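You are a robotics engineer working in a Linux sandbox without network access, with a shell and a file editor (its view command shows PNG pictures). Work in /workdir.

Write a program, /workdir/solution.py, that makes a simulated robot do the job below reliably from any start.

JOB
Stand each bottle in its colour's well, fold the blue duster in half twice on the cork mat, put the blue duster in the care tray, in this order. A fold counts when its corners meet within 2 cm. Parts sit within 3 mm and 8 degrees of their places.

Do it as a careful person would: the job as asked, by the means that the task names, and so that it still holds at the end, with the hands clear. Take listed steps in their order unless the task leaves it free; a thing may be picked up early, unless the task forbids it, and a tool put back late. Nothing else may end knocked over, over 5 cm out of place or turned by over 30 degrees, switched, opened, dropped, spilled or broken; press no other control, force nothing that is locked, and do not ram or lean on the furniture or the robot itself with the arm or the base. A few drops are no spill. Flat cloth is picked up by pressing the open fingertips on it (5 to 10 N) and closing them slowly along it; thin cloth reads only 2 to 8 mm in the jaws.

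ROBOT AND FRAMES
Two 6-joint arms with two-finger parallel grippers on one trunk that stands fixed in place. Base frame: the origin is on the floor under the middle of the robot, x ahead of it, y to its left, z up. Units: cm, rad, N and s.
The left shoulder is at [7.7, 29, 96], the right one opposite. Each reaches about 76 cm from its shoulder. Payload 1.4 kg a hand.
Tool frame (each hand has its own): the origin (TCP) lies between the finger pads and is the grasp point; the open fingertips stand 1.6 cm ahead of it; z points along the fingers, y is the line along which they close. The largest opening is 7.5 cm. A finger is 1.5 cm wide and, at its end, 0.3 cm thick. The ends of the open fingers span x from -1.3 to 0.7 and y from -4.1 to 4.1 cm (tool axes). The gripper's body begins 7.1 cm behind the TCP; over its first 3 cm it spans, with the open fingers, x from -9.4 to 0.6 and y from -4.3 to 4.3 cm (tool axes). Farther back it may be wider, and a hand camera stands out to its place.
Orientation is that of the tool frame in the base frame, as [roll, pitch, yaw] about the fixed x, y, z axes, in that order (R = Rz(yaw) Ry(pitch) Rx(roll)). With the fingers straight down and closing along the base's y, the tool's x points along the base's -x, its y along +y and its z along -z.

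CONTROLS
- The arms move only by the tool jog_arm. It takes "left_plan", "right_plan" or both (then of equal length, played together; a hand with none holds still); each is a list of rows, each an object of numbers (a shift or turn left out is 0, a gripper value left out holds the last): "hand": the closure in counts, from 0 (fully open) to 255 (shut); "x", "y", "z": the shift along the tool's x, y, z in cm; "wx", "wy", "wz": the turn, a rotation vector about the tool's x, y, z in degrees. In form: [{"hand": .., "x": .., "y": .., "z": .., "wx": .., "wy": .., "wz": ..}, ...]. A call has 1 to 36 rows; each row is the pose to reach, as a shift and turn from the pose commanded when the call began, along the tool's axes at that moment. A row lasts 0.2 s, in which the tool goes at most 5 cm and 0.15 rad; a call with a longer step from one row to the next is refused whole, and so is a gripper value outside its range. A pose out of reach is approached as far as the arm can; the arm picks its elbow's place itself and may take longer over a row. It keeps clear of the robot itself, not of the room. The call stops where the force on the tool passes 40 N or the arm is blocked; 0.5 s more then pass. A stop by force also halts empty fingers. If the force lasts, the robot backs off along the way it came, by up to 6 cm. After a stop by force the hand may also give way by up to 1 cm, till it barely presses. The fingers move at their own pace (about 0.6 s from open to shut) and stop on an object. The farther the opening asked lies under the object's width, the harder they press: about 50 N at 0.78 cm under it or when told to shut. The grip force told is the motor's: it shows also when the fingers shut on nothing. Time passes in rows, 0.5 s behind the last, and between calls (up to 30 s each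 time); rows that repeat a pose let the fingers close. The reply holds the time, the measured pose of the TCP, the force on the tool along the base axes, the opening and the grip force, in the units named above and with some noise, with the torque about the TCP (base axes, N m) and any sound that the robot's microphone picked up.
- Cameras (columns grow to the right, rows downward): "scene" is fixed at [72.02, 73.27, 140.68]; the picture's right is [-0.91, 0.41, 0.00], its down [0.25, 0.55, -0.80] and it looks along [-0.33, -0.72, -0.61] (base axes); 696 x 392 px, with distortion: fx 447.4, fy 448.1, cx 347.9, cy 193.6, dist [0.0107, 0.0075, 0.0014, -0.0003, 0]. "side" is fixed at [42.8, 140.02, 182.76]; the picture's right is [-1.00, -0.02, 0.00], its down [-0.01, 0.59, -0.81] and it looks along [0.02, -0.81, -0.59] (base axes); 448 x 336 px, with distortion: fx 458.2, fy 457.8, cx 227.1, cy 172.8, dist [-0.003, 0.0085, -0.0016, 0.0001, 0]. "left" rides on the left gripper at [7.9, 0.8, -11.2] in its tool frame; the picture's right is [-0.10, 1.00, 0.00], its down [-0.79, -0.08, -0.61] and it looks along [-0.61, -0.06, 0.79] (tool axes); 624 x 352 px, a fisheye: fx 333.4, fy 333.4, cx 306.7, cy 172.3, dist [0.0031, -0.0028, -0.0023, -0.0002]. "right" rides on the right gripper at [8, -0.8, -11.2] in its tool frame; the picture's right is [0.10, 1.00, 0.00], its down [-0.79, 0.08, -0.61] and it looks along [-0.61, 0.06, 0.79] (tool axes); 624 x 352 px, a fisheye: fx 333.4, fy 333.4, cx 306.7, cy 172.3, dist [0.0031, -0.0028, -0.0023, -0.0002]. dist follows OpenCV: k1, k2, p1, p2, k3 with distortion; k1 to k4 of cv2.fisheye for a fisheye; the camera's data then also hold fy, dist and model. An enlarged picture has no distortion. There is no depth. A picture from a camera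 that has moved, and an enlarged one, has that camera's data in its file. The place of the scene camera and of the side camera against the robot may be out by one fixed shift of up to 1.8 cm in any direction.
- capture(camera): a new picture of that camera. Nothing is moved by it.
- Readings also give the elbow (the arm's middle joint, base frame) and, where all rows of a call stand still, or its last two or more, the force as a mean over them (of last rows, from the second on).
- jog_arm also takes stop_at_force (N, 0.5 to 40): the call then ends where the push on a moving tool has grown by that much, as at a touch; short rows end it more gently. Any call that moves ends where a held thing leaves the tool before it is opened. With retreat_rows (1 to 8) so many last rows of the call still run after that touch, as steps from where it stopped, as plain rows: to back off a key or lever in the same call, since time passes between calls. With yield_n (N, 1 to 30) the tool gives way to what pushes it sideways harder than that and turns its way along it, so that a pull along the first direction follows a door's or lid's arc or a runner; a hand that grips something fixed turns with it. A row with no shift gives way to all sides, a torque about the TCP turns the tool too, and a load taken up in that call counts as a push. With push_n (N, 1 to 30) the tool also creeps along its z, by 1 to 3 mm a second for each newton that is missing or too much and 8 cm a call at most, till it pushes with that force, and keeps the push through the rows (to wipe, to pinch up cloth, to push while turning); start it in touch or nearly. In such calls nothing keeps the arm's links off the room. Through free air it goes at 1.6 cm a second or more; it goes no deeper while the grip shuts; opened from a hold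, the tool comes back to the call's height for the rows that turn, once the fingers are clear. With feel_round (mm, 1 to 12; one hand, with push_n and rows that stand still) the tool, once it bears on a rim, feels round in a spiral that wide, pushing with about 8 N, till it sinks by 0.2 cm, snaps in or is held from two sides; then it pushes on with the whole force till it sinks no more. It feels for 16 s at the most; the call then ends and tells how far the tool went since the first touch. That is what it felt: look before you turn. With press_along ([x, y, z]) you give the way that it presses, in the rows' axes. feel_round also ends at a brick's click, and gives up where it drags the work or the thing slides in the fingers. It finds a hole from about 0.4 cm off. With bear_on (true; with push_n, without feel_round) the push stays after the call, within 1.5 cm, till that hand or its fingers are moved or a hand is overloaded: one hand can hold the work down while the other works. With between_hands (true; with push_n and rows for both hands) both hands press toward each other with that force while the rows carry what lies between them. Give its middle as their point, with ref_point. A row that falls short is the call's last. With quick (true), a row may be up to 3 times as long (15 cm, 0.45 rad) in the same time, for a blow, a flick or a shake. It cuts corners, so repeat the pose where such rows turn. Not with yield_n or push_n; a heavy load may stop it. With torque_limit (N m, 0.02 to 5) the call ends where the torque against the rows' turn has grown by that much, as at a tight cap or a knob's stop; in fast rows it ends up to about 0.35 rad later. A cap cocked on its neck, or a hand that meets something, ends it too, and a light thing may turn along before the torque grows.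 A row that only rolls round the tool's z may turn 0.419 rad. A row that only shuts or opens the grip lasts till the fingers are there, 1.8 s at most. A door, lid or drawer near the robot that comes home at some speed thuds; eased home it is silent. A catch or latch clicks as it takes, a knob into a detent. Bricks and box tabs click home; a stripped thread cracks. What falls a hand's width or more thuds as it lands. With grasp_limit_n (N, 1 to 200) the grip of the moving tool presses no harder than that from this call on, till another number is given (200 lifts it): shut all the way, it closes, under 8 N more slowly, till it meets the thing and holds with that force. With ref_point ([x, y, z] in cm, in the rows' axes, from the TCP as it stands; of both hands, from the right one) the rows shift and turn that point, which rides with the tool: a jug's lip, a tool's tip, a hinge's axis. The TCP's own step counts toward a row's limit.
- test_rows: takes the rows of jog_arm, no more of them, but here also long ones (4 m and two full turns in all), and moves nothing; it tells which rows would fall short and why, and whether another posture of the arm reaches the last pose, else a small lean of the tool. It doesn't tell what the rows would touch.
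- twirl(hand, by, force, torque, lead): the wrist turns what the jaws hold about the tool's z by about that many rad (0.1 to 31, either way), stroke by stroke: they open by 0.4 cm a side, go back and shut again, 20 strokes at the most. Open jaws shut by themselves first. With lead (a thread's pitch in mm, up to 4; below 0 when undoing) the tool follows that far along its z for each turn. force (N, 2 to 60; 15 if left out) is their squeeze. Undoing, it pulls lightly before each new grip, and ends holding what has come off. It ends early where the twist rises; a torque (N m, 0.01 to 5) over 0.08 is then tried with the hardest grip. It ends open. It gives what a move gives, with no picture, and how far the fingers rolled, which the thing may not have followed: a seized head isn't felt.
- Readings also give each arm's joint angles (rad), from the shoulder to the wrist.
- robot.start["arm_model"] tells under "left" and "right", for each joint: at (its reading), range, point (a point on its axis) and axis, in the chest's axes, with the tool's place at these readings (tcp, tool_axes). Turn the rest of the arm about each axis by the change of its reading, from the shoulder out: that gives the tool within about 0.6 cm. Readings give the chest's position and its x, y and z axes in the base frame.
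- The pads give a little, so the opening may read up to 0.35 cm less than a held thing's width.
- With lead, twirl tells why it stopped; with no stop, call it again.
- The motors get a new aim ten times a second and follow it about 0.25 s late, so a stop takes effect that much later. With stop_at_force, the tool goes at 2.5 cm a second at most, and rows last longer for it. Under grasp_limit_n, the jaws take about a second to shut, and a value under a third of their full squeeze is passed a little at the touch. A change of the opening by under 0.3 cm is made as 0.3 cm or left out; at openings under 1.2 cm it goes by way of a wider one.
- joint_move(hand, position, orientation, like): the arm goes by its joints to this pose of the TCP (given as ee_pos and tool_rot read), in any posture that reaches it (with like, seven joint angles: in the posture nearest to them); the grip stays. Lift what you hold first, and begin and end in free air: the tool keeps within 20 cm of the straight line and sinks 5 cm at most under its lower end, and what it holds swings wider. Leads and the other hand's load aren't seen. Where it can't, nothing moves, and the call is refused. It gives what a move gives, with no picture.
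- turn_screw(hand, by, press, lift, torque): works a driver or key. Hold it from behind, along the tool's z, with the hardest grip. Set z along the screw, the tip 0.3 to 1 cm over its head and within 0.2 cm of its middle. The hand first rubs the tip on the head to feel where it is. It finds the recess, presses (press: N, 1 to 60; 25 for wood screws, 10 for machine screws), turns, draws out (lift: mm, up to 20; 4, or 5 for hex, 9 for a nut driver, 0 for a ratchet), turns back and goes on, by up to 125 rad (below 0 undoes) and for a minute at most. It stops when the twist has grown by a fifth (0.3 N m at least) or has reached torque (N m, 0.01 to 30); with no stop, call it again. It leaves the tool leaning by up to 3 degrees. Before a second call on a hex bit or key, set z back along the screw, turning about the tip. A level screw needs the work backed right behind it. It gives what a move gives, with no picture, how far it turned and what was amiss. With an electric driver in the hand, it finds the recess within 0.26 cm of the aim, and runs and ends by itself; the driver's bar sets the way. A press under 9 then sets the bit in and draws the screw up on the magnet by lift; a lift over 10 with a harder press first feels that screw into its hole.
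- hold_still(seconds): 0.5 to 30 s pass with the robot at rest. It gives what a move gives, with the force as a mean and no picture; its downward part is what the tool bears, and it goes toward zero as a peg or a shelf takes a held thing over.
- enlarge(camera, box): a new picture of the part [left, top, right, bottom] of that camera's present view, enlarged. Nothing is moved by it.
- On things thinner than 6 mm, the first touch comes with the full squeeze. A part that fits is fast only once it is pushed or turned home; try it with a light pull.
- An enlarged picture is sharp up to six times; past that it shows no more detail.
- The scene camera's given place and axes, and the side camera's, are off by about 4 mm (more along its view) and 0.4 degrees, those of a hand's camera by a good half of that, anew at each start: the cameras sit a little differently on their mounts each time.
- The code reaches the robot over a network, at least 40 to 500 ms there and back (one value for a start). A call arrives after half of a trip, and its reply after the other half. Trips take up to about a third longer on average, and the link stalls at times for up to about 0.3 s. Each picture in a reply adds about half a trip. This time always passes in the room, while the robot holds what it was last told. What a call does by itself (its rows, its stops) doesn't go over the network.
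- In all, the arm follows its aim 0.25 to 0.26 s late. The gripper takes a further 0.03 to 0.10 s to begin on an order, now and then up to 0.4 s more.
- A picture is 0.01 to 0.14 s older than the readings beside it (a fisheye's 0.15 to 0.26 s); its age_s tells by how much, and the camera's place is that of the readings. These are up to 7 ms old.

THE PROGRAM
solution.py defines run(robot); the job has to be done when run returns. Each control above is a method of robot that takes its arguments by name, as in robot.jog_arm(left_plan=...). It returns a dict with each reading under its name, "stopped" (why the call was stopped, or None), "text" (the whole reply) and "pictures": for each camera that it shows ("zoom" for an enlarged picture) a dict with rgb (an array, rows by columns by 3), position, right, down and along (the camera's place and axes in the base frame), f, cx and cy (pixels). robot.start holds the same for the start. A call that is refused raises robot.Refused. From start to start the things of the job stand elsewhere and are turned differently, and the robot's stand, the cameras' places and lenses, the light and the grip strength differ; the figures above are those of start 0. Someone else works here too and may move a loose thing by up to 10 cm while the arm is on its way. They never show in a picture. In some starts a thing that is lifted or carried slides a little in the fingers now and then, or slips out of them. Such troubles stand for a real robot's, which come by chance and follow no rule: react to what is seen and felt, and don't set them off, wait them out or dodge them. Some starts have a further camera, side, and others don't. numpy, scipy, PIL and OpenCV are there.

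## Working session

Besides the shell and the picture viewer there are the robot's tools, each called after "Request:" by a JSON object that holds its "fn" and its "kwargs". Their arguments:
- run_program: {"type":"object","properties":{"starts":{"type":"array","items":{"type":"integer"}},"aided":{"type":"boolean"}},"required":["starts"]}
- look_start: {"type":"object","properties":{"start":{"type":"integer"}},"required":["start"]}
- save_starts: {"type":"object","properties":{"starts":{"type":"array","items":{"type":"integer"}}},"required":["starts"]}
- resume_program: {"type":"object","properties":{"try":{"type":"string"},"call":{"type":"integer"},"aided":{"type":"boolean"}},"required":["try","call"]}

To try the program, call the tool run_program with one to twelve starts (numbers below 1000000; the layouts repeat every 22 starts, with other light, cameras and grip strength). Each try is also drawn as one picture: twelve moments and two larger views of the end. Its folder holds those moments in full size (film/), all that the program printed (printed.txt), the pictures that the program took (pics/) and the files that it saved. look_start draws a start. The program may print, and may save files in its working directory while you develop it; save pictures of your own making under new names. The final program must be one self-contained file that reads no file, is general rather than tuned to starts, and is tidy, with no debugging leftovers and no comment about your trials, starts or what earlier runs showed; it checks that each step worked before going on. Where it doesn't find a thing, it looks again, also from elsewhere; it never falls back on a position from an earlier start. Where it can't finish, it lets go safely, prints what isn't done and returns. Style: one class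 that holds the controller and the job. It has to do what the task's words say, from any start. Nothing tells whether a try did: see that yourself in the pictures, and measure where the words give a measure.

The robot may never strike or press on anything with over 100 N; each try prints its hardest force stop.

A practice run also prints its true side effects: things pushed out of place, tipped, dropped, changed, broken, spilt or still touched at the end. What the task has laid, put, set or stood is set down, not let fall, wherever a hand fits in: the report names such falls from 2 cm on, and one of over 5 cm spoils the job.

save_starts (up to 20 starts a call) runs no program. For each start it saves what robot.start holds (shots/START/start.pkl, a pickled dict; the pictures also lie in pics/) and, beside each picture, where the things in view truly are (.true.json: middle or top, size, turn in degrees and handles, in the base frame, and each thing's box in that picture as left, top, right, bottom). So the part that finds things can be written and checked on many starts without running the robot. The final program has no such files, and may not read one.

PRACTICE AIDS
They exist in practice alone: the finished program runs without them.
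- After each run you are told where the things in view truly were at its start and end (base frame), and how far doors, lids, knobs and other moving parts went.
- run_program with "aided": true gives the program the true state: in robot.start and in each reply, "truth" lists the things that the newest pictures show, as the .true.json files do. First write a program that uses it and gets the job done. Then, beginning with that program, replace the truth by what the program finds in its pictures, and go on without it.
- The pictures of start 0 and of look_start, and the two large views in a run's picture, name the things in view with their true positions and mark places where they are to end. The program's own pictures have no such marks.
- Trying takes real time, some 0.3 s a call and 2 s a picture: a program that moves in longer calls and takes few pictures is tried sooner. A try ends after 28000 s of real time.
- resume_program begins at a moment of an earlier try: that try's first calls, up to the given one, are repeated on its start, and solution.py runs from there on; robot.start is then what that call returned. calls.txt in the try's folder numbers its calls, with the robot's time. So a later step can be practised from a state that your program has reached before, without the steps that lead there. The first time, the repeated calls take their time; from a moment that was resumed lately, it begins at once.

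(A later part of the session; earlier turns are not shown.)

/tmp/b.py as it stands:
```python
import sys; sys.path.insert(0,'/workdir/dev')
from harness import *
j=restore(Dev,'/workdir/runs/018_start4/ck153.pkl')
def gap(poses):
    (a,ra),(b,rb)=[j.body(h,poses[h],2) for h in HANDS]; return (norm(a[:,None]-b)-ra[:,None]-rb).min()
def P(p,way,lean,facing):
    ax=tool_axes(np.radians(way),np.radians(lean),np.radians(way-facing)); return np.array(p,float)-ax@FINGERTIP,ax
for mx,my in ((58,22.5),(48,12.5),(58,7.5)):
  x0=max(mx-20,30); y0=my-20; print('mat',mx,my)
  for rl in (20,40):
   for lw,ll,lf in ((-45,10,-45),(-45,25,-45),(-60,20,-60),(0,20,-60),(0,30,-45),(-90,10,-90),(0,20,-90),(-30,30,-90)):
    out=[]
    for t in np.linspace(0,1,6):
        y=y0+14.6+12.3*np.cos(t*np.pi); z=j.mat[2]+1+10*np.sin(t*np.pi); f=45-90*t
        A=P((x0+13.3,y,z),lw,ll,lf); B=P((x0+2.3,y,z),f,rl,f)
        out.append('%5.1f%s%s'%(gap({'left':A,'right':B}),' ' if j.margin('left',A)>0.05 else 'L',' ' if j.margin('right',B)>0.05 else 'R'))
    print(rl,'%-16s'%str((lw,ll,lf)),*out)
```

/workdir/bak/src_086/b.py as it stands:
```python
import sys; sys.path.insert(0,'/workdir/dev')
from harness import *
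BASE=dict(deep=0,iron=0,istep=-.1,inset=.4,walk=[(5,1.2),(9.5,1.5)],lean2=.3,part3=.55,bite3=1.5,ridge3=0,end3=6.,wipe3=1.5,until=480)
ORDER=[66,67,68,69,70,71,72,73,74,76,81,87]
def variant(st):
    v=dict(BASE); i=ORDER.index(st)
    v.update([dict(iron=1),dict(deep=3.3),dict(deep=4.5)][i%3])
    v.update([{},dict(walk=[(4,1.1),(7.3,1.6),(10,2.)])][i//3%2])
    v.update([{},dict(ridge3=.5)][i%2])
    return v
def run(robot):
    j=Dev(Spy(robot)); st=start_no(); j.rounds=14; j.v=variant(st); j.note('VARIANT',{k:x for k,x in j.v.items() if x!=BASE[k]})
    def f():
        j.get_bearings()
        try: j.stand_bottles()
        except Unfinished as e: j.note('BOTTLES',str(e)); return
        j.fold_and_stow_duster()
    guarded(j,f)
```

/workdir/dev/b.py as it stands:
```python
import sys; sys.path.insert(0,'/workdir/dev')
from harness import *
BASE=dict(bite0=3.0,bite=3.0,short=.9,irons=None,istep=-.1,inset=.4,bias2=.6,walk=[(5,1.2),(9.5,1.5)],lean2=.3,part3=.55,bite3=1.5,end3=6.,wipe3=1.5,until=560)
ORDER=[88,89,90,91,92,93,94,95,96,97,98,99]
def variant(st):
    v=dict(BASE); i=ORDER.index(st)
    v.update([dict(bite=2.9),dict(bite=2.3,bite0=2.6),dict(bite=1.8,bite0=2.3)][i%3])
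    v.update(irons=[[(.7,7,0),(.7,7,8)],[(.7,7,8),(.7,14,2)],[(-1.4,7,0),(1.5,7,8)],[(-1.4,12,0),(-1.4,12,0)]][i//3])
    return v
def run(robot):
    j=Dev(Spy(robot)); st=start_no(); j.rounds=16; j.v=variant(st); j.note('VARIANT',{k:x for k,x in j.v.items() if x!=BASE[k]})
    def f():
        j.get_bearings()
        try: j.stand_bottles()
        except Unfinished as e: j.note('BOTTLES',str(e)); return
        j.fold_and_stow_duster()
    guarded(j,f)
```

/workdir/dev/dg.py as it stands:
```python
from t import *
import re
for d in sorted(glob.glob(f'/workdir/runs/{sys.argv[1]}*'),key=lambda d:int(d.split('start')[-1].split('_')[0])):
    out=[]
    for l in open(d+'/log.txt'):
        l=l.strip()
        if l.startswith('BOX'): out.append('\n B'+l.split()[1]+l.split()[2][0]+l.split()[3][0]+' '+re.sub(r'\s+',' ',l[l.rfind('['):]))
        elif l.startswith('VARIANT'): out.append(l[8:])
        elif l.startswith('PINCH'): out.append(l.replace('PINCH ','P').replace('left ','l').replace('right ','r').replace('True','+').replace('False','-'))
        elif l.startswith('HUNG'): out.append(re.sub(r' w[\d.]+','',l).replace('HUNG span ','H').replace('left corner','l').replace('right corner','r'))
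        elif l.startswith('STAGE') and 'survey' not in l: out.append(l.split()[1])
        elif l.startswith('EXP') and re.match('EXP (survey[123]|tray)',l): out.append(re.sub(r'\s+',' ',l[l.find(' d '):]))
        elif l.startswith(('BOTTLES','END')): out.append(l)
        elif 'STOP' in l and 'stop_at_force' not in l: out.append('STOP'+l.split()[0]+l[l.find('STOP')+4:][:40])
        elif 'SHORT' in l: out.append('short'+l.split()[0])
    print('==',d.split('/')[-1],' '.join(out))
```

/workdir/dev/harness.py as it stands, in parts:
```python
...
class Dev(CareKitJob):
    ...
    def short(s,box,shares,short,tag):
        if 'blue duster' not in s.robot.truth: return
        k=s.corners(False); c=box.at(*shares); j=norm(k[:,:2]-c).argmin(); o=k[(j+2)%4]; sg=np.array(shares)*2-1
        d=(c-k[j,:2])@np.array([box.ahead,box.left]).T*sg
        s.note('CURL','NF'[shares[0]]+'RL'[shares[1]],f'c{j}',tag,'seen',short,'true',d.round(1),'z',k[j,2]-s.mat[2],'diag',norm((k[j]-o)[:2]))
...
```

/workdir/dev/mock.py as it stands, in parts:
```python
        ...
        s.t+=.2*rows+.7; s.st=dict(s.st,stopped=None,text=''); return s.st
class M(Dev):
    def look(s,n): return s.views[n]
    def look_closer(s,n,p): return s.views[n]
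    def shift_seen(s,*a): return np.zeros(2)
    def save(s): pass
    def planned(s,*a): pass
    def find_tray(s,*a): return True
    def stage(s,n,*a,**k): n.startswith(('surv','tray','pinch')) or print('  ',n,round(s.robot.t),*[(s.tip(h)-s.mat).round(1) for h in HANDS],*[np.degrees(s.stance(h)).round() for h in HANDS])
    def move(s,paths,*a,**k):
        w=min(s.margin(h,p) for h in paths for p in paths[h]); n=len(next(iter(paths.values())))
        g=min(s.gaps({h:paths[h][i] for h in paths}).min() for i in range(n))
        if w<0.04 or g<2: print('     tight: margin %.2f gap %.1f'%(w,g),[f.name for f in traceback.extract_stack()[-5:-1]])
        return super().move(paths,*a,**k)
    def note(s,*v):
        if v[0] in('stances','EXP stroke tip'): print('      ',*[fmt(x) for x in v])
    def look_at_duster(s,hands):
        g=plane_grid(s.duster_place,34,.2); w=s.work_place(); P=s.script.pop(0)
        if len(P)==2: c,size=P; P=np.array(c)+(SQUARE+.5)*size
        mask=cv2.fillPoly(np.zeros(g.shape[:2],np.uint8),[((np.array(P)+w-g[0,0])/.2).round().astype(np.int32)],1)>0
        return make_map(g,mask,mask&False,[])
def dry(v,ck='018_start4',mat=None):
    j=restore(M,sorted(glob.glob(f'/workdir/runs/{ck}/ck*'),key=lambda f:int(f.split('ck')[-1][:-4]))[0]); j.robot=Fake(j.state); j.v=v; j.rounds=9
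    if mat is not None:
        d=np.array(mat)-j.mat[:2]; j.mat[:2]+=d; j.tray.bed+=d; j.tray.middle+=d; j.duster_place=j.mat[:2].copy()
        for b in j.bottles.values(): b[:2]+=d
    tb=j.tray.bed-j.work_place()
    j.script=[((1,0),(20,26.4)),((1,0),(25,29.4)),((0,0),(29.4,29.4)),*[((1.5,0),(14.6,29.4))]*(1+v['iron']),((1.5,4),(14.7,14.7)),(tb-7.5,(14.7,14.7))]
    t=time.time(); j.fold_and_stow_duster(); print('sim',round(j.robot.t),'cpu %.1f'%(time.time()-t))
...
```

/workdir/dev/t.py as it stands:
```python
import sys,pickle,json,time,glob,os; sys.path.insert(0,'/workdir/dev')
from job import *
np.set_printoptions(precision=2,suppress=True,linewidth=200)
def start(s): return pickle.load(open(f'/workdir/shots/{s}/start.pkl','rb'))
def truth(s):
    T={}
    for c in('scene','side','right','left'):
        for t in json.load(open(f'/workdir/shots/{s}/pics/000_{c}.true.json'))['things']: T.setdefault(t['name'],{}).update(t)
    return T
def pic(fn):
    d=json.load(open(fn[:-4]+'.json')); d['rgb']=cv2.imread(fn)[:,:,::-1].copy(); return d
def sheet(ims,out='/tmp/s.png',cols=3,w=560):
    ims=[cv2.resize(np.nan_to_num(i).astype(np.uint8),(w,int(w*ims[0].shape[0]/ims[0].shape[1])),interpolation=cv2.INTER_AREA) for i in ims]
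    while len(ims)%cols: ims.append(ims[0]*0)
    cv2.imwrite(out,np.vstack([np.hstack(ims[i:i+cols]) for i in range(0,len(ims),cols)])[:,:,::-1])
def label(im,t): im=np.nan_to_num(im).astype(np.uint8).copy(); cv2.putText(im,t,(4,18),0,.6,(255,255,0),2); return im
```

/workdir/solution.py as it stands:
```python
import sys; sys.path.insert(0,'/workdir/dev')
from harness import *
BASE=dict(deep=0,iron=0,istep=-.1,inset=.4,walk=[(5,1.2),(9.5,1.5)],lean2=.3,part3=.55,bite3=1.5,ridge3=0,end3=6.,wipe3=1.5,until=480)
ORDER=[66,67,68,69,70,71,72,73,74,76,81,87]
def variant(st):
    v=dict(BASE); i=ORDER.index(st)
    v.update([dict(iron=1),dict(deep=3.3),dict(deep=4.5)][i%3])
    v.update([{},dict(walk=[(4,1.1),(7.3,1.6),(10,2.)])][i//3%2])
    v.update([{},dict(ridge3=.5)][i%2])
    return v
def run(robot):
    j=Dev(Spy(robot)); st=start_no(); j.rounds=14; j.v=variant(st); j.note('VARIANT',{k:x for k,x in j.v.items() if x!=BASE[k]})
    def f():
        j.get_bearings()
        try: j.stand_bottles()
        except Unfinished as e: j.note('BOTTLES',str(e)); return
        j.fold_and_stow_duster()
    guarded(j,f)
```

```bash
cd /workdir/dev; python3 - <<'E'
s=open('mock.py').read()
s=s.replace("((1,0),(20,26.4)),((1,0),(25,29.4)),((0,0),(29.4,29.4)),*[((1.5,0),(14.6,29.4))]*(1+v['iron'])","((1,0),(20,26.4)),((1,0),(25,29.4)),*[((0,0),(29.4,29.4))]*2,((1.5,0),(14.6,29.4))")
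s=s.replace("    def save(s): pass","    def save(s): pass\n    def short(s,*a): pass")
s=s.replace("class M(Dev):","    def hold_still(s,seconds): s.t+=seconds; return s.st\nclass M(Dev):")
open('mock.py','w').write(s)
E
python3 mock.py "[(58,22.5),(43,12.5),(48,7.5)]" "dict(short=-1,irons=[(.7,7,1)])" 2>&1 | cut -c1-170
```

```text
MAT (58, 22.5)
       stances {right: [  0.   0. -45.]} 0.00 -45.00
       stances {right: [ -0.  -0. -45.], left: [ 0.  0. 45.]} 0.00 44.77
       stances {left: [ 20. -19. -43.]} 0.01 -45.00
   ironed 66 [7.3 7.3 4.3] [-30.3 -50.3  21.1] [ 21. -18. -43.] [0. 0. 6.]
       stances {right: [38. 29. 37.]} 0.46 45.00
   ironed 81 [-30.3   9.7  21.1] [  7.2 -17.7   4.3] [0. 0. 6.] [39. 28. 38.]
       stances {left: [ 0.  0. 45.]} 0.00 45.00
   ironed 96 [-17.4   7.4   4.3] [-30.3 -50.3  21.1] [-1.  1. 45.] [0. 0. 6.]
       stances {right: [  0.   0. 135.]} 0.00 135.00
   ironed 112 [-30.3   9.7  21.1] [-17.5 -17.5   4.3] [0. 0. 6.] [ -1.  -1. 135.]
       stances {left: [  0.   0. -90.], right: [ 3. 32. 86.]} 0.01 -90.00 90.00
   hung1 138 [-2.6  7.7 17.5] [ -2.6 -17.5  17.5] [ 11.  -0. -90.] [29. 14. 93.]
       stances {left: [0. 0. 0.]} 0.00 0.00
   hung2 179 [-8.6  3.2 17.5] [-30.3 -50.3  21.1] [ 3. -0.  0.] [0. 0. 6.]
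       stances {right: [23.  1.  1.]} 0.01 0.00
   in3 206 [-28.5  -1.2  27.4] [ -7.7 -49.5   2.4] [ 10.  -4. -20.] [-1. 29.  2.]
sim 211 cpu 3.0
MAT (43, 12.5)
       stances {right: [  0.   0. -45.]} 0.00 -45.00
       stances {right: [ -0.  -0. -45.], left: [ 0.  0. 45.]} 0.00 44.75
       stances {left: [ 13. -13. -45.]} 0.00 -45.00
   ironed 64 [18.1  7.3  4.3] [-15.3 -40.3  21.1] [ 14. -12. -45.] [0. 0. 6.]
       stances {right: [20. 19. 44.]} 0.01 45.00
   ironed 80 [-15.3  19.7  21.1] [ 18.1 -17.5   4.3] [0. 0. 6.] [20. 18. 45.]
       stances {left: [ 0.  0. 45.]} 0.00 45.00
   ironed 94 [-6.8  7.4  4.3] [-15.3 -40.3  21.1] [-1.  1. 45.] [0. 0. 6.]
       stances {right: [  0.   0. -45.]} 0.00 -45.00
   ironed 108 [-15.3  19.7  21.1] [ -6.8 -17.5   4.3] [0. 0. 6.] [ -1.  -1. -45.]
       stances {left: [  0.  -0. -90.], right: [ 0.  0. 90.]} 0.00 -90.00 90.00
   hung1 133 [ 8.   7.7 17.5] [  8.  -17.5  17.5] [ 10.  -0. -90.] [15.  2. 82.]
       stances {left: [0. 0. 0.]} 0.00 0.00
   hung2 175 [ 2.   3.2 17.5] [-15.3 -40.3  21.1] [ 0. -0.  0.] [0. 0. 6.]
       stances {right: [0. 0. 0.]} 0.00 0.00
   in3 201 [-15.7   2.9  27.4] [ -7.7 -49.5   2.4] [  9.  -6. -34.] [-1. 29.  2.]
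sim 206 cpu 3.1
MAT (48, 7.5)
       stances {right: [  0.   0. -45.]} 0.00 -45.00
       stances {right: [ -0.  -0. -45.], left: [ 0.  0. 45.]} 0.00 44.77
       stances {left: [ 15. -15. -45.]} 0.00 -45.00
   ironed 63 [13.1  7.3  4.3] [-20.3 -35.3  21.1] [ 16. -14. -45.] [0. 0. 6.]
       stances {right: [17. 16. 44.]} 0.01 45.00
   ironed 79 [-20.3  24.7  21.1] [ 13.1 -17.5   4.3] [0. 0. 6.] [17. 15. 45.]
       stances {left: [ 0.  0. 45.]} 0.00 45.00
   ironed 93 [-11.8   7.4   4.3] [-20.3 -35.3  21.1] [-1.  1. 45.] [0. 0. 6.]
       stances {right: [  0.   0. -45.]} 0.00 -45.00
   ironed 107 [-20.3  24.7  21.1] [-11.8 -17.5   4.3] [0. 0. 6.] [ -1.  -1. -45.]
       stances {left: [  0.  -0. -90.], right: [ 0.  0. 90.]} 0.00 -90.00 90.00
   hung1 132 [ 3.   7.7 17.5] [  3.  -17.5  17.5] [ 11.  -0. -90.] [11. -0. 90.]
       stances {left: [0. 0. 0.]} 0.00 0.00
   hung2 173 [-3.   3.2 17.5] [-20.3 -35.3  21.1] [ 2. -2.  0.] [0. 0. 6.]
       stances {right: [0. 0. 0.]} 0.00 0.00
   in3 199 [-19.8   4.4  27.4] [ -7.7 -49.5   2.4] [  8.  -6. -39.] [-1. 29.  2.]
sim 205 cpu 2.7
```

```bash
cd /workdir; cp dev/b.py solution.py
```

```text
(no output)
```

Request:
{"fn": "run_program", "kwargs": {"starts": [88,89,90,91,92,93,94,95,96,97,98,99], "aided": true}}

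```text
start 88: the program ran to its end; ended at 652 s after 437 calls; force stops 0; side effects: none; picture: runs/087_start88/film.png
truly, at the start (base frame, cm): polish bottle middle [60.3, -3.1, 79.4], turned 21.0 degrees; fret oil bottle middle [45.8, -1.0, 79.4], turned -101.0 degrees; cleaner bottle middle [34.6, -4.4, 79.4], turned -170.0 degrees; blue duster middle [57.3, 24.2, 76.6], its own corners [[60.4, 27.3, 74.4], [51.8, 30.9, 74.4], [59.2, 29.2, 75.8], [55.2, 12.4, 74.4]], 18% lying open; cork mat top [53.0, 22.5, 74.3], turned -90.0 degrees; care tray top [44.0, -20.0, 74.6], turned -90.0 degrees; care tray middle [47.0, -20.0, 75.5], turned -90.0 degrees
truly, at the end (base frame, cm): polish bottle middle [58.7, -12.6, 80.0], turned -23.0 degrees; fret oil bottle middle [58.6, -20.0, 80.0], turned -126.0 degrees; cleaner bottle middle [58.6, -27.4, 80.0], turned 152.0 degrees; blue duster middle [48.2, 14.8, 74.6], its own corners [[64.0, 4.4, 74.4], [36.0, -0.7, 74.1], [32.1, 28.0, 74.4], [60.1, 29.0, 74.6]], 92% lying open; cork mat top [53.0, 22.5, 74.3], turned -90.0 degrees; care tray top [44.0, -20.0, 74.6], turned -90.0 degrees; care tray middle [47.0, -20.0, 75.5], turned -90.0 degrees; yellow plug middle [37.2, 55.2, 74.6], turned 90.0 degrees; red plug middle [42.0, 54.2, 74.6], turned 90.0 degrees; green plug middle [46.8, 57.6, 74.6], turned 90.0 degrees; white plug middle [51.6, 55.0, 74.6], turned 90.0 degrees
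")
job.Unfinished: the duster could not be folded and put in the tray

start 89: the program ran to its end; ended at 488 s after 328 calls; force stops 0; side effects: none; picture: runs/087_start89/film.png
truly, at the start (base frame, cm): polish bottle middle [36.6, -9.1, 79.4], turned -17.0 degrees; fret oil bottle middle [50.4, -6.0, 79.4], turned 73.0 degrees; cleaner bottle middle [56.0, -9.0, 79.4], turned -85.0 degrees; blue duster middle [54.5, 13.8, 76.4], its own corners [[59.6, 14.2, 74.4], [54.1, 20.9, 74.5], [54.9, 22.1, 79.4], [47.4, 2.8, 74.4]], 25% lying open; cork mat top [53.0, 17.5, 74.3], turned -90.0 degrees; care tray top [44.0, -25.0, 74.6], turned -90.0 degrees; care tray middle [47.0, -25.0, 75.5], turned -90.0 degrees
truly, at the end (base frame, cm): polish bottle middle [58.6, -17.6, 80.0], turned -37.0 degrees; fret oil bottle middle [58.6, -25.0, 80.0], turned 107.0 degrees; cleaner bottle middle [58.5, -32.4, 80.0], turned -112.0 degrees; blue duster middle [43.6, -25.0, 75.1], its own corners [[44.8, -15.8, 75.4], [50.5, -17.8, 75.2], [50.3, -18.5, 74.7], [48.0, -16.7, 74.9]], 27% lying open; cork mat top [53.0, 17.5, 74.3], turned -90.0 degrees; care tray top [44.0, -25.0, 74.6], turned -90.0 degrees; care tray middle [47.0, -25.0, 75.5], turned -90.0 degrees; yellow plug middle [37.2, 50.2, 74.6], turned 90.0 degrees; red plug middle [42.0, 49.2, 74.6], turned 90.0 degrees

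start 90: the program ran to its end; ended at 616 s after 391 calls; force stops 0; side effects: none; picture: runs/087_start90/film.png
truly, at the start (base frame, cm): polish bottle middle [38.9, -4.5, 79.4], turned -165.0 degrees; fret oil bottle middle [68.2, -3.2, 79.4], turned 66.0 degrees; cleaner bottle middle [50.7, -3.7, 79.4], turned -107.0 degrees; blue duster middle [51.1, 23.3, 76.3], its own corners [[55.8, 24.5, 74.4], [50.4, 32.4, 74.4], [57.0, 26.4, 76.4], [45.1, 11.9, 74.4]], 22% lying open; cork mat top [53.0, 22.5, 74.3], turned -90.0 degrees; care tray top [44.0, -20.0, 74.6], turned -90.0 degrees; care tray middle [47.0, -20.0, 75.5], turned -90.0 degrees
truly, at the end (base frame, cm): polish bottle middle [58.6, -12.7, 80.0], turned 176.0 degrees; fret oil bottle middle [58.6, -20.0, 80.0], turned 97.0 degrees; cleaner bottle middle [58.6, -27.5, 80.0], turned -134.0 degrees; blue duster middle [46.5, 19.1, 74.5], its own corners [[32.4, 34.3, 74.7], [32.0, 5.2, 74.7], [60.7, 4.2, 75.3], [60.7, 32.2, 75.3]], 97% lying open; cork mat top [53.0, 22.5, 74.3], turned -90.0 degrees; care tray top [44.0, -20.0, 74.6], turned -90.0 degrees; care tray middle [47.0, -20.0, 75.5], turned -90.0 degrees; yellow plug middle [37.2, 55.2, 74.6], turned 90.0 degrees; red plug middle [42.0, 54.2, 74.6], turned 90.0 degrees; green plug middle [46.8, 57.6, 74.6], turned 90.0 degrees; white plug middle [51.6, 55.0, 74.6], turned 90.0 degrees
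")
job.Unfinished: the duster could not be folded and put in the tray

start 91: the program ran to its end; ended at 585 s after 346 calls; force stops 0; side effects: ck cloth is still touched; picture: runs/087_start91/film.png
truly, at the start (base frame, cm): polish bottle middle [26.8, -6.0, 79.4], turned -110.0 degrees; fret oil bottle middle [59.5, -8.3, 79.4], turned 10.0 degrees; cleaner bottle middle [36.2, -9.1, 79.4], turned -19.0 degrees; blue duster middle [51.9, 11.7, 76.5], its own corners [[57.0, 14.3, 74.4], [50.8, 20.2, 74.4], [39.7, 10.8, 74.4], [49.4, -0.3, 74.5]], 25% lying open; cork mat top [48.0, 17.5, 74.3], turned -90.0 degrees; care tray top [39.0, -25.0, 74.6], turned -90.0 degrees; care tray middle [42.0, -25.0, 75.5], turned -90.0 degrees; red plug middle [37.0, 49.2, 74.6], turned 90.0 degrees
truly, at the end (base frame, cm): polish bottle middle [53.6, -17.6, 80.0], turned -144.0 degrees; fret oil bottle middle [53.6, -24.9, 80.0], turned 44.0 degrees; cleaner bottle middle [53.6, -32.3, 80.0], turned -55.0 degrees; blue duster middle [57.5, 8.5, 79.2], its own corners [[59.2, 10.4, 74.4], [57.8, 10.1, 74.4], [52.1, 8.7, 74.4], [53.1, 6.3, 75.1]], 14% lying open; cork mat top [48.0, 17.5, 74.3], turned -90.0 degrees; care tray top [39.0, -25.0, 74.6], turned -90.0 degrees; yellow plug middle [32.2, 50.2, 74.6], turned 90.0 degrees; red plug middle [37.0, 49.2, 74.6], turned 90.0 degrees; green plug middle [41.8, 52.6, 74.6], turned 90.0 degrees; white plug middle [46.6, 50.0, 74.6], turned 90.0 degrees; care tray middle [42.0, -25.0, 75.5], turned -90.0 degrees
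")
job.Unfinished: the duster could not be folded and put in the tray

start 92: the program ran to its end; ended at 592 s after 375 calls; force stops 0; side effects: ck cloth is still touched; picture: runs/087_start92/film.png
truly, at the start (base frame, cm): polish bottle middle [37.4, -1.9, 79.4], turned 148.0 degrees; fret oil bottle middle [57.1, -3.9, 79.4], turned -33.0 degrees; cleaner bottle middle [44.4, -4.2, 79.4], turned -89.0 degrees; blue duster middle [61.3, 23.6, 76.3], its own corners [[66.2, 26.1, 74.7], [57.7, 30.4, 74.4], [67.0, 19.7, 77.0], [62.8, 12.9, 74.4]], 22% lying open; cork mat top [58.0, 22.5, 74.3], turned -90.0 degrees; care tray top [49.0, -20.0, 74.6], turned -90.0 degrees; care tray middle [52.0, -20.0, 75.5], turned -90.0 degrees
truly, at the end (base frame, cm): polish bottle middle [63.6, -12.6, 80.0], turned 124.0 degrees; fret oil bottle middle [63.6, -20.0, 80.0], turned -14.0 degrees; cleaner bottle middle [63.6, -27.5, 80.0], turned -119.0 degrees; blue duster middle [51.9, 20.4, 74.8], its own corners [[55.3, -1.2, 77.4], [39.2, 22.0, 74.4], [59.5, 40.4, 76.0], [40.4, 21.6, 75.3]], 47% lying open; care tray top [49.0, -20.0, 74.6], turned -90.0 degrees; white plug middle [56.6, 55.0, 74.6], turned 90.0 degrees; red plug middle [47.0, 54.2, 74.6], turned 90.0 degrees; green plug middle [51.8, 57.6, 74.6], turned 90.0 degrees; care tray middle [52.0, -20.0, 75.5], turned -90.0 degrees; yellow plug middle [42.2, 55.2, 74.6], turned 90.0 degrees
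")
job.Unfinished: the duster could not be folded and put in the tray

start 93: the program ran to its end; ended at 616 s after 387 calls; force stops 0; side effects: none; picture: runs/087_start93/film.png
truly, at the start (base frame, cm): polish bottle middle [43.8, -18.8, 79.4], turned 171.0 degrees; fret oil bottle middle [65.6, -21.1, 79.4], turned -22.0 degrees; cleaner bottle middle [34.6, -19.6, 79.4], turned -89.0 degrees; blue duster middle [57.9, 6.8, 76.3], its own corners [[62.2, 9.3, 74.4], [54.8, 17.7, 75.1], [61.8, 12.3, 78.0], [55.3, -4.3, 74.6]], 20% lying open; cork mat top [53.0, 7.5, 74.3], turned -90.0 degrees; care tray top [44.0, -35.0, 74.6], turned -90.0 degrees; care tray middle [47.0, -35.0, 75.5], turned -90.0 degrees
truly, at the end (base frame, cm): polish bottle middle [58.6, -27.7, 80.0], turned 158.0 degrees; fret oil bottle middle [58.6, -35.1, 80.0], turned 8.0 degrees; cleaner bottle middle [58.6, -42.3, 80.0], turned -123.0 degrees; blue duster middle [46.6, 3.5, 74.6], its own corners [[59.0, 16.4, 75.2], [58.9, -10.9, 75.1], [30.7, -8.7, 74.1], [35.4, 19.2, 74.8]], 90% lying open; cork mat top [53.0, 7.5, 74.3], turned -90.0 degrees; care tray top [44.0, -35.0, 74.6], turned -90.0 degrees; yellow plug middle [37.2, 40.2, 74.6], turned 90.0 degrees; red plug middle [42.0, 39.2, 74.6], turned 90.0 degrees; care tray middle [47.0, -35.0, 75.5], turned -90.0 degrees; green plug middle [46.8, 42.6, 74.6], turned 90.0 degrees; white plug middle [51.6, 40.0, 74.6], turned 90.0 degrees
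")
job.Unfinished: the duster could not be folded and put in the tray

start 94: the program ran to its end; ended at 484 s after 279 calls; force stops 0; side effects: none; picture: runs/087_start94/film.png
truly, at the start (base frame, cm): polish bottle middle [38.0, -14.0, 79.4], turned 101.0 degrees; fret oil bottle middle [56.8, -13.3, 79.4], turned 69.0 degrees; cleaner bottle middle [31.1, -12.1, 79.4], turned -44.0 degrees; blue duster middle [42.4, 9.8, 76.3], its own corners [[46.7, 12.6, 74.4], [38.6, 17.5, 74.4], [48.0, 14.9, 77.4], [41.0, -2.4, 74.5]], 21% lying open; cork mat top [48.0, 12.5, 74.3], turned -90.0 degrees; care tray top [39.0, -30.0, 74.6], turned -90.0 degrees; care tray middle [42.0, -30.0, 75.5], turned -90.0 degrees
truly, at the end (base frame, cm): polish bottle middle [53.6, -22.6, 80.0], turned 83.0 degrees; fret oil bottle middle [53.6, -30.0, 80.0], turned 8.0 degrees; cleaner bottle middle [53.7, -37.4, 80.0], turned -89.0 degrees; blue duster middle [39.4, -29.0, 75.2], its own corners [[45.9, -22.2, 74.7], [45.1, -21.7, 74.8], [45.7, -20.2, 75.2], [44.9, -23.4, 76.1]], 26% lying open; cork mat top [48.0, 12.5, 74.3], turned -90.0 degrees; care tray top [39.0, -30.0, 74.6], turned -90.0 degrees; care tray middle [42.0, -30.0, 75.5], turned -90.0 degrees; red plug middle [37.0, 44.2, 74.6], turned 90.0 degrees; yellow plug middle [32.2, 45.2, 74.6], turned 90.0 degrees

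start 95: the program ran to its end; ended at 565 s after 368 calls; force stops 0; side effects: none; picture: runs/087_start95/film.png
truly, at the start (base frame, cm): polish bottle middle [58.4, -8.7, 79.4], turned 146.0 degrees; fret oil bottle middle [48.4, -8.1, 79.4], turned -87.0 degrees; cleaner bottle middle [40.6, -8.2, 79.4], turned 144.0 degrees; blue duster middle [44.8, 15.1, 76.7], its own corners [[49.8, 16.3, 74.4], [45.9, 26.1, 75.4], [50.9, 19.2, 79.0], [37.0, 4.3, 74.4]], 23% lying open; cork mat top [48.0, 17.5, 74.3], turned -90.0 degrees; care tray top [39.0, -25.0, 74.6], turned -90.0 degrees; care tray middle [42.0, -25.0, 75.5], turned -90.0 degrees; red plug middle [37.0, 49.2, 74.6], turned 90.0 degrees
truly, at the end (base frame, cm): polish bottle middle [53.6, -17.6, 80.0], turned 138.0 degrees; fret oil bottle middle [53.6, -25.1, 80.0], turned -32.0 degrees; cleaner bottle middle [53.6, -32.3, 80.0], turned 108.0 degrees; blue duster middle [43.8, 10.6, 75.7], its own corners [[50.3, 11.9, 74.4], [50.2, 13.5, 74.5], [50.7, 18.5, 74.4], [51.0, 15.6, 75.6]], 25% lying open; cork mat top [48.0, 17.5, 74.3], turned -90.0 degrees; care tray top [39.0, -25.0, 74.6], turned -90.0 degrees; care tray middle [42.0, -25.0, 75.5], turned -90.0 degrees; red plug middle [37.0, 49.2, 74.6], turned 90.0 degrees; yellow plug middle [32.2, 50.2, 74.6], turned 90.0 degrees
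")
job.Unfinished: the duster could not be folded and put in the tray

start 96: the program ran to its end; ended at 577 s after 366 calls; force stops 0; side effects: none; picture: runs/087_start96/film.png
truly, at the start (base frame, cm): polish bottle middle [38.1, -13.2, 79.4], turned -179.0 degrees; fret oil bottle middle [50.8, -12.9, 79.4], turned -22.0 degrees; cleaner bottle middle [30.2, -11.8, 79.4], turned 33.0 degrees; blue duster middle [52.9, 13.8, 75.9], its own corners [[55.2, 16.8, 74.4], [46.4, 18.3, 74.7], [55.9, 18.8, 75.4], [56.6, 1.1, 74.5]], 22% lying open; cork mat top [53.0, 12.5, 74.3], turned -90.0 degrees; care tray top [44.0, -30.0, 74.6], turned -90.0 degrees; care tray middle [47.0, -30.0, 75.5], turned -90.0 degrees
truly, at the end (base frame, cm): polish bottle middle [58.6, -22.7, 80.0], turned 161.0 degrees; fret oil bottle middle [58.6, -30.0, 80.0], turned 13.0 degrees; cleaner bottle middle [58.6, -37.3, 80.0], turned -13.0 degrees; blue duster middle [44.4, -30.2, 75.0], its own corners [[50.9, -23.1, 75.1], [50.4, -23.0, 74.9], [51.6, -23.6, 75.9], [51.6, -23.1, 75.8]], 27% lying open; cork mat top [53.0, 12.5, 74.3], turned -90.0 degrees; care tray top [44.0, -30.0, 74.6], turned -90.0 degrees; care tray middle [47.0, -30.0, 75.5], turned -90.0 degrees; red plug middle [42.0, 44.2, 74.6], turned 90.0 degrees; yellow plug middle [37.2, 45.2, 74.6], turned 90.0 degrees

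start 97: the program ran to its end; ended at 562 s after 335 calls; force stops 0; side effects: ck cloth is still touched; picture: runs/087_start97/film.png
truly, at the start (base frame, cm): polish bottle middle [47.5, -8.2, 79.4], turned -12.0 degrees; fret oil bottle middle [54.3, -7.8, 79.4], turned -166.0 degrees; cleaner bottle middle [30.9, -8.2, 79.4], turned -16.0 degrees; blue duster middle [55.9, 14.8, 76.5], its own corners [[58.8, 17.9, 74.4], [50.9, 21.9, 74.8], [61.1, 16.2, 75.6], [56.1, 0.3, 74.5]], 20% lying open; cork mat top [53.0, 17.5, 74.3], turned -90.0 degrees; care tray top [44.0, -25.0, 74.6], turned -90.0 degrees; care tray middle [47.0, -25.0, 75.5], turned -90.0 degrees
truly, at the end (base frame, cm): polish bottle middle [58.6, -17.6, 80.0], turned -30.0 degrees; fret oil bottle middle [58.6, -25.0, 80.0], turned -124.0 degrees; cleaner bottle middle [58.6, -32.3, 80.0], turned -59.0 degrees; blue duster middle [47.7, 11.7, 75.0], its own corners [[31.5, -0.4, 74.3], [36.6, 25.0, 75.0], [63.4, 22.1, 75.7], [57.8, -0.2, 77.6]], 79% lying open; cork mat top [53.0, 17.5, 74.3], turned -90.0 degrees; care tray middle [47.0, -25.0, 75.5], turned -90.0 degrees; white plug middle [51.6, 50.0, 74.6], turned 90.0 degrees; red plug middle [42.0, 49.2, 74.6], turned 90.0 degrees; green plug middle [46.8, 52.6, 74.6], turned 90.0 degrees; yellow plug middle [37.2, 50.2, 74.6], turned 90.0 degrees
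")
job.Unfinished: the duster could not be folded and put in the tray

start 98: the program ran to its end; ended at 429 s after 291 calls; force stops 0; side effects: none; picture: runs/087_start98/film.png
truly, at the start (base frame, cm): polish bottle middle [32.8, -7.0, 79.4], turned 170.0 degrees; fret oil bottle middle [39.6, -8.7, 79.4], turned 59.0 degrees; cleaner bottle middle [25.4, -8.4, 79.4], turned 154.0 degrees; blue duster middle [47.6, 14.9, 76.4], its own corners [[50.7, 17.2, 74.4], [42.5, 23.2, 74.4], [51.4, 21.6, 76.2], [45.7, 3.2, 74.4]], 20% lying open; cork mat top [43.0, 17.5, 74.3], turned -90.0 degrees; care tray top [34.0, -25.0, 74.6], turned -90.0 degrees; care tray middle [37.0, -25.0, 75.5], turned -90.0 degrees
truly, at the end (base frame, cm): polish bottle middle [48.6, -17.6, 80.0], turned 144.0 degrees; fret oil bottle middle [48.6, -24.9, 80.0], turned 89.0 degrees; cleaner bottle middle [48.6, -32.3, 80.0], turned 78.0 degrees; blue duster middle [35.1, -25.5, 75.0], its own corners [[42.6, -19.6, 74.7], [42.6, -18.9, 74.7], [42.4, -18.7, 75.3], [41.1, -19.8, 76.1]], 26% lying open; cork mat top [43.0, 17.5, 74.3], turned -90.0 degrees; care tray top [34.0, -25.0, 74.6], turned -90.0 degrees; care tray middle [37.0, -25.0, 75.5], turned -90.0 degrees; red plug middle [32.0, 49.2, 74.6], turned 90.0 degrees; yellow plug middle [27.2, 50.2, 74.6], turned 90.0 degrees; white plug middle [41.6, 50.0, 74.6], turned 90.0 degrees

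start 99: the program ran to its end; ended at 497 s after 298 calls; force stops 0; side effects: none; picture: runs/087_start99/film.png
truly, at the start (base frame, cm): polish bottle middle [67.3, -16.8, 79.4], turned 1.0 degrees; fret oil bottle middle [33.9, -12.4, 79.4], turned -151.0 degrees; cleaner bottle middle [40.3, -12.6, 79.4], turned -101.0 degrees; blue duster middle [54.0, 10.0, 76.6], its own corners [[58.5, 11.9, 74.4], [50.7, 18.8, 74.4], [58.8, 12.7, 80.2], [51.2, -2.8, 74.5]], 22% lying open; cork mat top [53.0, 12.5, 74.3], turned -90.0 degrees; care tray top [44.0, -30.0, 74.6], turned -90.0 degrees; care tray middle [47.0, -30.0, 75.5], turned -90.0 degrees; red plug middle [42.0, 44.2, 74.6], turned 90.0 degrees; yellow plug middle [37.2, 45.2, 74.6], turned 90.0 degrees
truly, at the end (base frame, cm): polish bottle middle [58.6, -22.6, 80.0], turned -35.0 degrees; fret oil bottle middle [58.7, -30.0, 80.0], turned 179.0 degrees; cleaner bottle middle [58.6, -37.3, 80.0], turned -159.0 degrees; blue duster middle [46.7, -27.2, 75.1], its own corners [[55.1, -21.1, 76.7], [54.7, -27.0, 75.6], [54.0, -22.8, 74.7], [54.1, -23.9, 77.2]], 29% lying open; cork mat top [53.0, 12.5, 74.3], turned -90.0 degrees; care tray top [44.0, -30.0, 74.6], turned -90.0 degrees; care tray middle [47.0, -30.0, 75.5], turned -90.0 degrees; yellow plug middle [37.2, 45.2, 74.6], turned 90.0 degrees; red plug middle [42.0, 44.2, 74.6], turned 90.0 degrees
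```

```bash
cd /workdir/dev; python3 dg.py 087 | cut -c1-170
```

```text
== 087_start88 {bite: 2.90, irons: ((0.70, 7, 0), (0.70, 7, 8))} 
 B0NN [ 8.97 17.78] 0.76 P+ rw0.24 P+ lw0.43 H29.3 l1 d2.4 r3 d2.8 
 B0lN [17.2 23. ] 0.75 P+ rw0.2 H21.4 l1 d2.4 r0 d1.6 
 B0rN [23.27 28.53] 0.92 P+ lw0.27 H25.4 l3 d0.7 r0 d1.5 
 B0l0 [25.51 28.15] 0.96 
 B0N0 [26.23 28.36] 0.95 short#283 short#284 P- rw5.53 ironed P- rw7.29 ironed 
 B0NN [26.08 28.25] 0.91 P- rw0.0 P+ lw0.18 H0.0 l2 d0.3 
 B0lN [20.63 13.09] 0.94 P+ rw0.2 H31.2 l2 d0.3 r0 d3.4 
 B0rN [13.25 31.49] 0.72 P+ lw0.22 H16.9 l3 d1.1 r0 d3.6 
 B0lN [28.62 28.31] 0.91 
 B0N0 [28.8 28.44] 0.94 short#400 P- lw5.47 ironed short#408 short#410 P- lw4.86 ironed P- rw7.27 ironed P- rw7.29 ironed
== 087_start89 {bite0: 2.60, bite: 2.30, irons: ((0.70, 7, 0), (0.70, 7, 8))} 
 B0NN [10.82 19.07] 0.83 P+ rw0.16 P+ lw0.35 H32.1 l1 d3.4 r3 d1.0 
 B0lN [25.49 19.88] 0.72 P+ rw0.16 H24.3 l1 d3.7 r2 d0.5 
 B0rN [24.22 22.48] 0.94 P+ lw0.16 H27.5 l3 d1.7 r2 d0.5 
 B0l0 [29.38 29.1 ] 0.97 
 B0N0 [29.34 29.37] 1.00 P- lw4.88 ironed P- lw4.88 ironed 
 B0N0 [29.31 29.4 ] 0.99 P+ lw0.2 rw0.2 pinched1 hung1 
 B1N1 [14.2 29.6] 1.00  d [ 1. 1.3 27.5 28.2 28.8 29.5] 3D [ 1.4 29.5] P+ lw0.31 Pwalk 0.35 Pwalk 0.35 pinched2 hung2 
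 B2N2 [14.22 14.63] 0.97  d [0.5 1.5 1.7 4.6 4.8 5.2] 3D [1.5 5.2] P+ rw0.23 pinched3 in3 
 Btray[- [16.56 18.35] 0.98 tray  d [0.7 2.7 2.9 3.3 6. 6.1] 3D [2.7 6.2] END ok 486.10 1332.78
== 087_start90 {bite0: 2.30, bite: 1.80, irons: ((0.70, 7, 0), (0.70, 7, 8))} 
 B0NN [ 9.21 21.19] 0.85 P+ rw0.19 P+ lw0.19 H31.1 l1 d3.6 r3 d5.1 
 B0lN [21.06 24.39] 0.72 P- rw0.0 P- rw0.0 
 B0NN [22.39 24.35] 0.68 P- rw0.0 P+ lw0.19 H0.0 l1 d3.4 
 B0lN [19.46 11.11] 0.82 P+ rw0.15 H37.5 l1 d2.9 r3 d0.5 
 B0rN [17.25 34.97] 0.71 P- lw0.0 P- lw0.0 
 B0NN [22.47 27.77] 0.71 P+ rw0.15 P- lw0.0 H0.0 r3 d1.0 
 B0rN [20.38 15.34] 0.86 P+ lw0.08 H31.4 l1 d9.9 r3 d1.6 
 B0lN [21.08 25.04] 0.93 P- rw0.0 P+ rw0.11 H30.9 l1 d11.3 r2 d0.8 
 B0rN [24.15 29.37] 0.87 P+ lw0.15 H26.9 l3 d0.3 r2 d0.8 
 B0l0 [29.48 29.24] 0.96 
 B0N0 [29.33 29.51] 1.00 P- lw4.9 ironed short#362 P- lw4.86 ironed P- rw4.9 ironed P- rw4.94 ironed
== 087_start91 {bite: 2.90, irons: ((0.70, 7, 8), (0.70, 14, 2))} STOP#87 stopped in row 5 (right hand): the held 
 B0NN [16.82 14.3 ] 0.80 P+ rw0.2 P+ lw0.37 H32.2 l1 d0.7 r3 d0.6 
 B0lN [25.5 22.08] 0.71 P+ rw0.17 H19.4 l1 d0.8 r2 d1.2 
 B0rN [23.76 29.06] 0.95 
 B0NN [24.64 28.89] 0.94 P+ rw0.2 P+ lw0.2 H26.1 l0 d0.4 r3 d1.1 
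 B0l0 [28.32 28.91] 0.95 
 B0N0 [29.08 29.36] 0.98 P- rw5.1 ironed P- rw5.07 ironed P- lw5.51 ironed P- lw5.58 ironed 
 B0N0 [29.2 29. ] 0.98 P+ lw0.2 rw0.17 pinched1 hung1 
 B1N1 [14.09 29.5 ] 1.00  d [ 0.7 0.8 27.2 27.7 27.8 28.4] 3D [ 2.7 28.4] P+ lw0.31 Pwalk 0.27 Pwalk 0.34 pinched2 hung2 
 B2NN [13.86 16.76] 0.94  d [0.4 1.3 1.7 3.1 4.1 4.5] 3D [1.5 4.5] P+ rw0.37 short#341 P- lw4.25 H0.0 r1 d15.4
== 087_start92 {bite0: 2.60, bite: 2.30, irons: ((0.70, 7, 8), (0.70, 14, 2))} 
 B0NN [ 8.57 20.11] 0.91 P+ lw0.33 H0.0 l1 d5.1 
 B0lN [21.2 10.96] 0.85 P+ rw0.11 H32.6 l1 d5.3 r3 d0.6 
 B0rN [16.02 27.85] 0.74 P- lw0.0 P+ lw0.15 H26.6 l0 d0.2 r3 d0.5 
 B0l0 [26.98 28.67] 0.98 
 B0N0 [26.43 29.05] 0.99 P- lw4.88 ironed P- lw4.88 ironed 
 B0N0 [26.33 29.1 ] 0.99 P+ lw0.22 rw0.22 pinched1 hung1 
 B1NN [15.6 30. ] 0.94  d [ 1.3 4.5 27.5 28.7 29.4 30.6] 3D [ 4.5 30.6] P+ rw0.22 P+ lw0.18 H27.2 l0 d9.4 r2 d11.0 
 B0lN [16.2 30.41] 0.91 
 B0NN [15.57 31.21] 0.92 P+ rw0.18 P+ lw0.18 H40.3 l0 d1.1 r2 d1.0 
 B0lN [15.04 31.12] 0.76 P+ rw0.22 H26.6 l0 d0.9 r3 d0.8 
 B0rN [15.71 35.33] 0.71 P+ lw0.18 H23.4 l2 d1.1 r3 d1.1 
 B0lN [16.79 30.31] 0.76 P+ rw0.07 H40.6 l2 d1.2 r0 d1.6
== 087_start93 {bite0: 2.30, bite: 1.80, irons: ((0.70, 7, 8), (0.70, 14, 2))} 
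 B0NN [ 7.91 19.3 ] 0.89 P+ rw0.29 P+ lw0.18 H35.4 l1 d1.8 r3 d7.5 
 B0lN [24.61 28.74] 0.80 P- rw0.0 P+ rw0.18 H26.9 l1 d1.8 r0 d0.3 
 B0r0 [29.01 29.75] 0.98 
 B0N0 [29.15 29.22] 1.00 
 B0N0 [29.15 29.23] 1.00 P+ lw0.21 rw0.19 pinched1 hung1 
 B1N1 [14.21 29.8 ] 1.01  d [ 0.5 1.1 28.7 29. 29. 29.3] 3D [ 1.3 29.3] P+ lw0.34 Pwalk 0.34 Pwalk 0.37 pinched2 hung2 
 B2NN [14.29 16.23] 0.94  d [0.4 0.7 1. 2.3 2.9 3.3] 3D [1. 3.6] P+ rw0.19 short#254 P- lw3.5 H0.0 r1 d17.7 
 B0rN [11.65 11.56] 0.87 P- lw0.0 short#273 P+ lw0.14 H19.9 l0 d0.6 r2 d16.9 
 B0lN [15.41 21.35] 0.82 P+ rw0.22 H26.1 l0 d0.5 r1 d0.3 
 B0r0 [29.23 29.67] 0.96 
 B0N0 [29.33 29.32] 0.97 short#337 short#339 P- lw6.7 ironed P- lw1.3 ironed P- lw4.93 ironed P- lw4.91 ironed P- rw4.93 ironed P- rw4.86 ironed
== 087_start94 {bite: 2.90, irons: ((-1.40, 7, 0), (1.50, 7, 8))} STOP#70 stopped in row 6 (right hand): the held 
 B0NN [ 8.06 19.73] 0.89 P+ rw0.27 P+ lw0.27 H27.6 l1 d2.5 r3 d4.9 
 B0lN [16.19 23.43] 0.69 P+ rw0.19 H19.0 l1 d2.9 r0 d0.6 
 B0rN [22.29 21.66] 0.90 P+ lw0.15 H25.1 l3 d0.3 r0 d0.6 
 B0l0 [28.93 29.04] 0.97 
 B0N0 [29. 29.4] 1.00 P- rw6.99 ironed P- rw4.1 ironed 
 B0N0 [28.97 29.13] 1.00 STOP#214 stopped in row 15 (right hand): the hel P+ lw0.23 rw0.19 pinched1 hung1 
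 B1N1 [14.2 30. ] 1.01  d [ 0.6 1.7 27.6 28.2 29. 29.6] 3D [ 1.8 29.6] P+ lw0.46 Pwalk 0.46 Pwalk 0.30 pinched2 hung2 
 B2N2 [14.29 15.49] 0.98  d [0.1 0.6 0.6 1.9 1.9 2. ] 3D [1.1 2.1] P+ rw0.11 pinched3 in3 
 Btray[- [17.21 18.41] 0.97 tray  d [0.9 1.6 1.6 1.7 2. 3.3] 3D [1.7 3.4] END ok 481.40 1267.22
== 087_start95 {bite0: 2.60, bite: 2.30, irons: ((-1.40, 7, 0), (1.50, 7, 8))} 
 B0NN [10.48 21.12] 0.82 P+ rw0.18 P- lw0.0 H0.0 r3 d0.2 
 B0rN [28.79 13.18] 0.89 short#158 short#160 P+ lw0.28 H31.4 l2 d9.2 r3 d0.3 
 B0lN [22.38 25.9 ] 0.86 P+ rw0.16 H31.6 l1 d11.4 r0 d0.6 
 B0rN [21.89 26.92] 0.68 P+ lw0.18 H22.6 l3 d3.1 r0 d0.5 
 B0l0 [25.04 29.15] 0.95 
 B0N0 [26.16 29.61] 0.98 STOP#229 stopped in row 3 (left hand): the arm w P- lw7.1 ironed P- lw1.32 ironed P- rw7.0 ironed P- rw4.12 ironed 
 B0N0 [26.49 29.34] 1.01 P+ lw0.16 rw0.2 pinched1 hung1 
 B1N1 [14.68 30.51] 0.98  d [ 1.6 3.4 26.1 27.6 29.4 31. ] 3D [ 3.5 31. ] P+ lw0.3 Pwalk 0.32 Pwalk 0.32 pinched2 hung2 
 B2NN [13. 17.8] 0.93  d [1.6 2.2 2.9 3.8 5. 6.6] 3D [2.5 6.6] P- rw3.78 short#340 P- lw3.8 
 B0NN [13.44 17.24] 0.95 P- rw3.78 short#349 P- lw3.8 
 B0NN [13. 17.6] 0.96 P- rw3.78 short#358 P- lw3.8 
 B0NN [13.2 17.4] 0.96 P- rw3.78 short#367 P- lw3.8
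== 087_start96 {bite0: 2.30, bite: 1.80, irons: ((-1.40, 7, 0), (1.50, 7, 8))} 
 B0NN [ 8.78 21.39] 0.86 P+ rw0.18 short#123 P+ lw0.29 H27.7 l1 d5.3 r3 d0.6 
 B0lN [16.79 29.02] 0.85 P- rw0.0 P+ rw0.19 H20.1 l1 d5.6 r0 d0.6 
 B0rN [25.12 18.23] 0.87 P+ lw0.16 H0.0 l3 d0.6 r3 d35.7 
 B0lN [24.42 15.03] 0.72 P+ rw0.11 H41.0 l3 d0.6 r1 d1.0 
 B0rN [19.05 35.81] 0.72 P- lw0.05 P+ lw0.19 H26.8 l2 d0.2 r1 d1.0 
 B0l0 [29.32 29.2 ] 0.99 
 B0N0 [29.23 29.15] 1.01 
 B0N0 [29.21 29.12] 1.00 STOP#298 stopped in row 15 (left hand): the held P+ lw0.21 rw0.19 pinched1 hung1 
 B1N1 [14.4 29.4] 1.01  d [ 0.2 0.6 28.7 28.9 29.3 29.5] 3D [ 0.9 29.5] P+ lw0.72 Pwalk 0.34 Pwalk 0.34 pinched2 hung2 
 B2N2 [14.36 14.4 ] 1.01  d [0.7 1.2 1.4 2. 3.2 3.4] 3D [1.2 3.5] P+ rw0.32 pinched3 in3 
 Btray[0 [16.8 17. ] 0.99 tray  d [0.5 0.5 0.7 0.9 1.2 1.3] 3D [0.5 1.7] END ok 575.20 1761.33
== 087_start97 {bite: 2.90, irons: ((-1.40, 12, 0), (-1.40, 12, 0))} 
 B0NN [ 7.55 21.94] 0.90 P+ rw0.22 P+ lw0.97 H32.7 l1 d5.8 r3 d2.9 
 B0lN [26.14 26.22] 0.74 P+ rw0.17 H25.9 l1 d3.6 r0 d1.4 
 B0rN [25.59 22.04] 0.78 P+ lw0.17 H26.6 l3 d0.3 r0 d1.3 
 B0l0 [29.08 29.19] 0.97 
 B0N0 [29.37 29.53] 1.00 short#192 short#193 P- lw7.05 ironed short#200 P- lw6.97 ironed 
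 B0N0 [29.16 29.52] 1.00 P+ lw0.22 rw0.2 pinched1 hung1 
 B1N1 [14.71 30.31] 1.00  d [ 0.9 1.3 28.3 28.7 29.1 29.5] 3D [ 1.6 29.5] P+ lw0.59 Pwalk 0.35 Pwalk 0.35 pinched2 hung2 
 B2NN [14.63 16.5 ] 0.97  d [0.8 2. 2.5 3.3 4.1 5.6] 3D [2. 5.6] P+ rw0.33 P+ lw0.27 H12.0 l3 d10.8 r3 d15.9 
 B0lN [10.05 17.27] 0.81 P+ rw0.29 H23.0 l2 d10.3 r1 d11.3 
 B0rN [10.2 29.2] 0.98 P+ lw0.2 H26.3 l2 d0.3 r1 d11.5 
 B0lN [20.39 25.38] 0.76 P+ rw0.2 H22.7 l2 d0.2 r3 d0.4
== 087_start98 {bite0: 2.60, bite: 2.30, irons: ((-1.40, 12, 0), (-1.40, 12, 0))} 
 B0NN [ 8.48 19.82] 0.75 P+ rw0.2 P+ lw0.29 H30.6 l1 d1.8 r3 d0.8 
 B0lN [19.26 24.23] 0.76 P+ rw0.14 H20.3 l1 d1.8 r0 d0.8 
 B0rN [22.05 20.49] 0.86 P+ lw0.2 H24.8 l3 d1.1 r0 d0.6 
 B0l0 [29.2 29. ] 0.98 
 B0N0 [29.29 29.3 ] 1.00 
 B0N0 [29.17 29.46] 0.99 P+ lw0.26 rw0.2 pinched1 hung1 
 B1N1 [14.28 29.78] 1.00  d [ 0.2 1.5 27.9 28. 29.2 29.3] 3D [ 1.6 29.3] P+ lw0.32 Pwalk 0.35 Pwalk 0.38 pinched2 hung2 
 B2N2 [14.69 15.02] 1.00  d [0.6 1. 1.3 1.4 1.5 2.1] 3D [1.3 2.1] P+ rw0.32 pinched3 in3 
 Btray[0 [16.54 18.31] 0.98 tray  d [0.3 0.7 0.9 1.5 1.7 1.7] 3D [0.7 2.2] END ok 426.80 1185.24
== 087_start99 {bite0: 2.30, bite: 1.80, irons: ((-1.40, 12, 0), (-1.40, 12, 0))} 
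 B0NN [10.06 19.15] 0.78 P+ rw0.17 P+ lw0.25 H35.0 l1 d2.3 r3 d0.3 
 B0lN [23.94 27.14] 0.73 P+ rw0.19 H23.9 l1 d3.3 r2 d0.5 
 B0r0 [26.74 29.03] 0.95 
 B0N0 [28.17 29.2 ] 0.95 short#202 short#203 P- lw6.68 ironed short#209 short#210 P- lw4.94 ironed 
 B0N0 [27.85 28.94] 0.99 P+ lw0.29 rw0.23 pinched1 hung1 
 B1N1 [13.93 30.19] 0.96  d [ 2.1 3.3 25.5 27.6 28.7 30.8] 3D [ 3.9 30.8] P+ lw0.27 Pwalk 0.34 Pwalk 0.92 pinched2 hung2 
 B2N2 [15. 14.62] 0.99  d [1.3 2.1 3. 3.3 3.4 3.5] 3D [3. 3.6] P+ rw0.17 pinched3 in3 
 Btray[2 [17.48 19.17] 0.90 tray  d [1.1 2. 3. 3.2 4.3 5.9] 3D [2.8 6. ] END ok 494.10 1257.90
```

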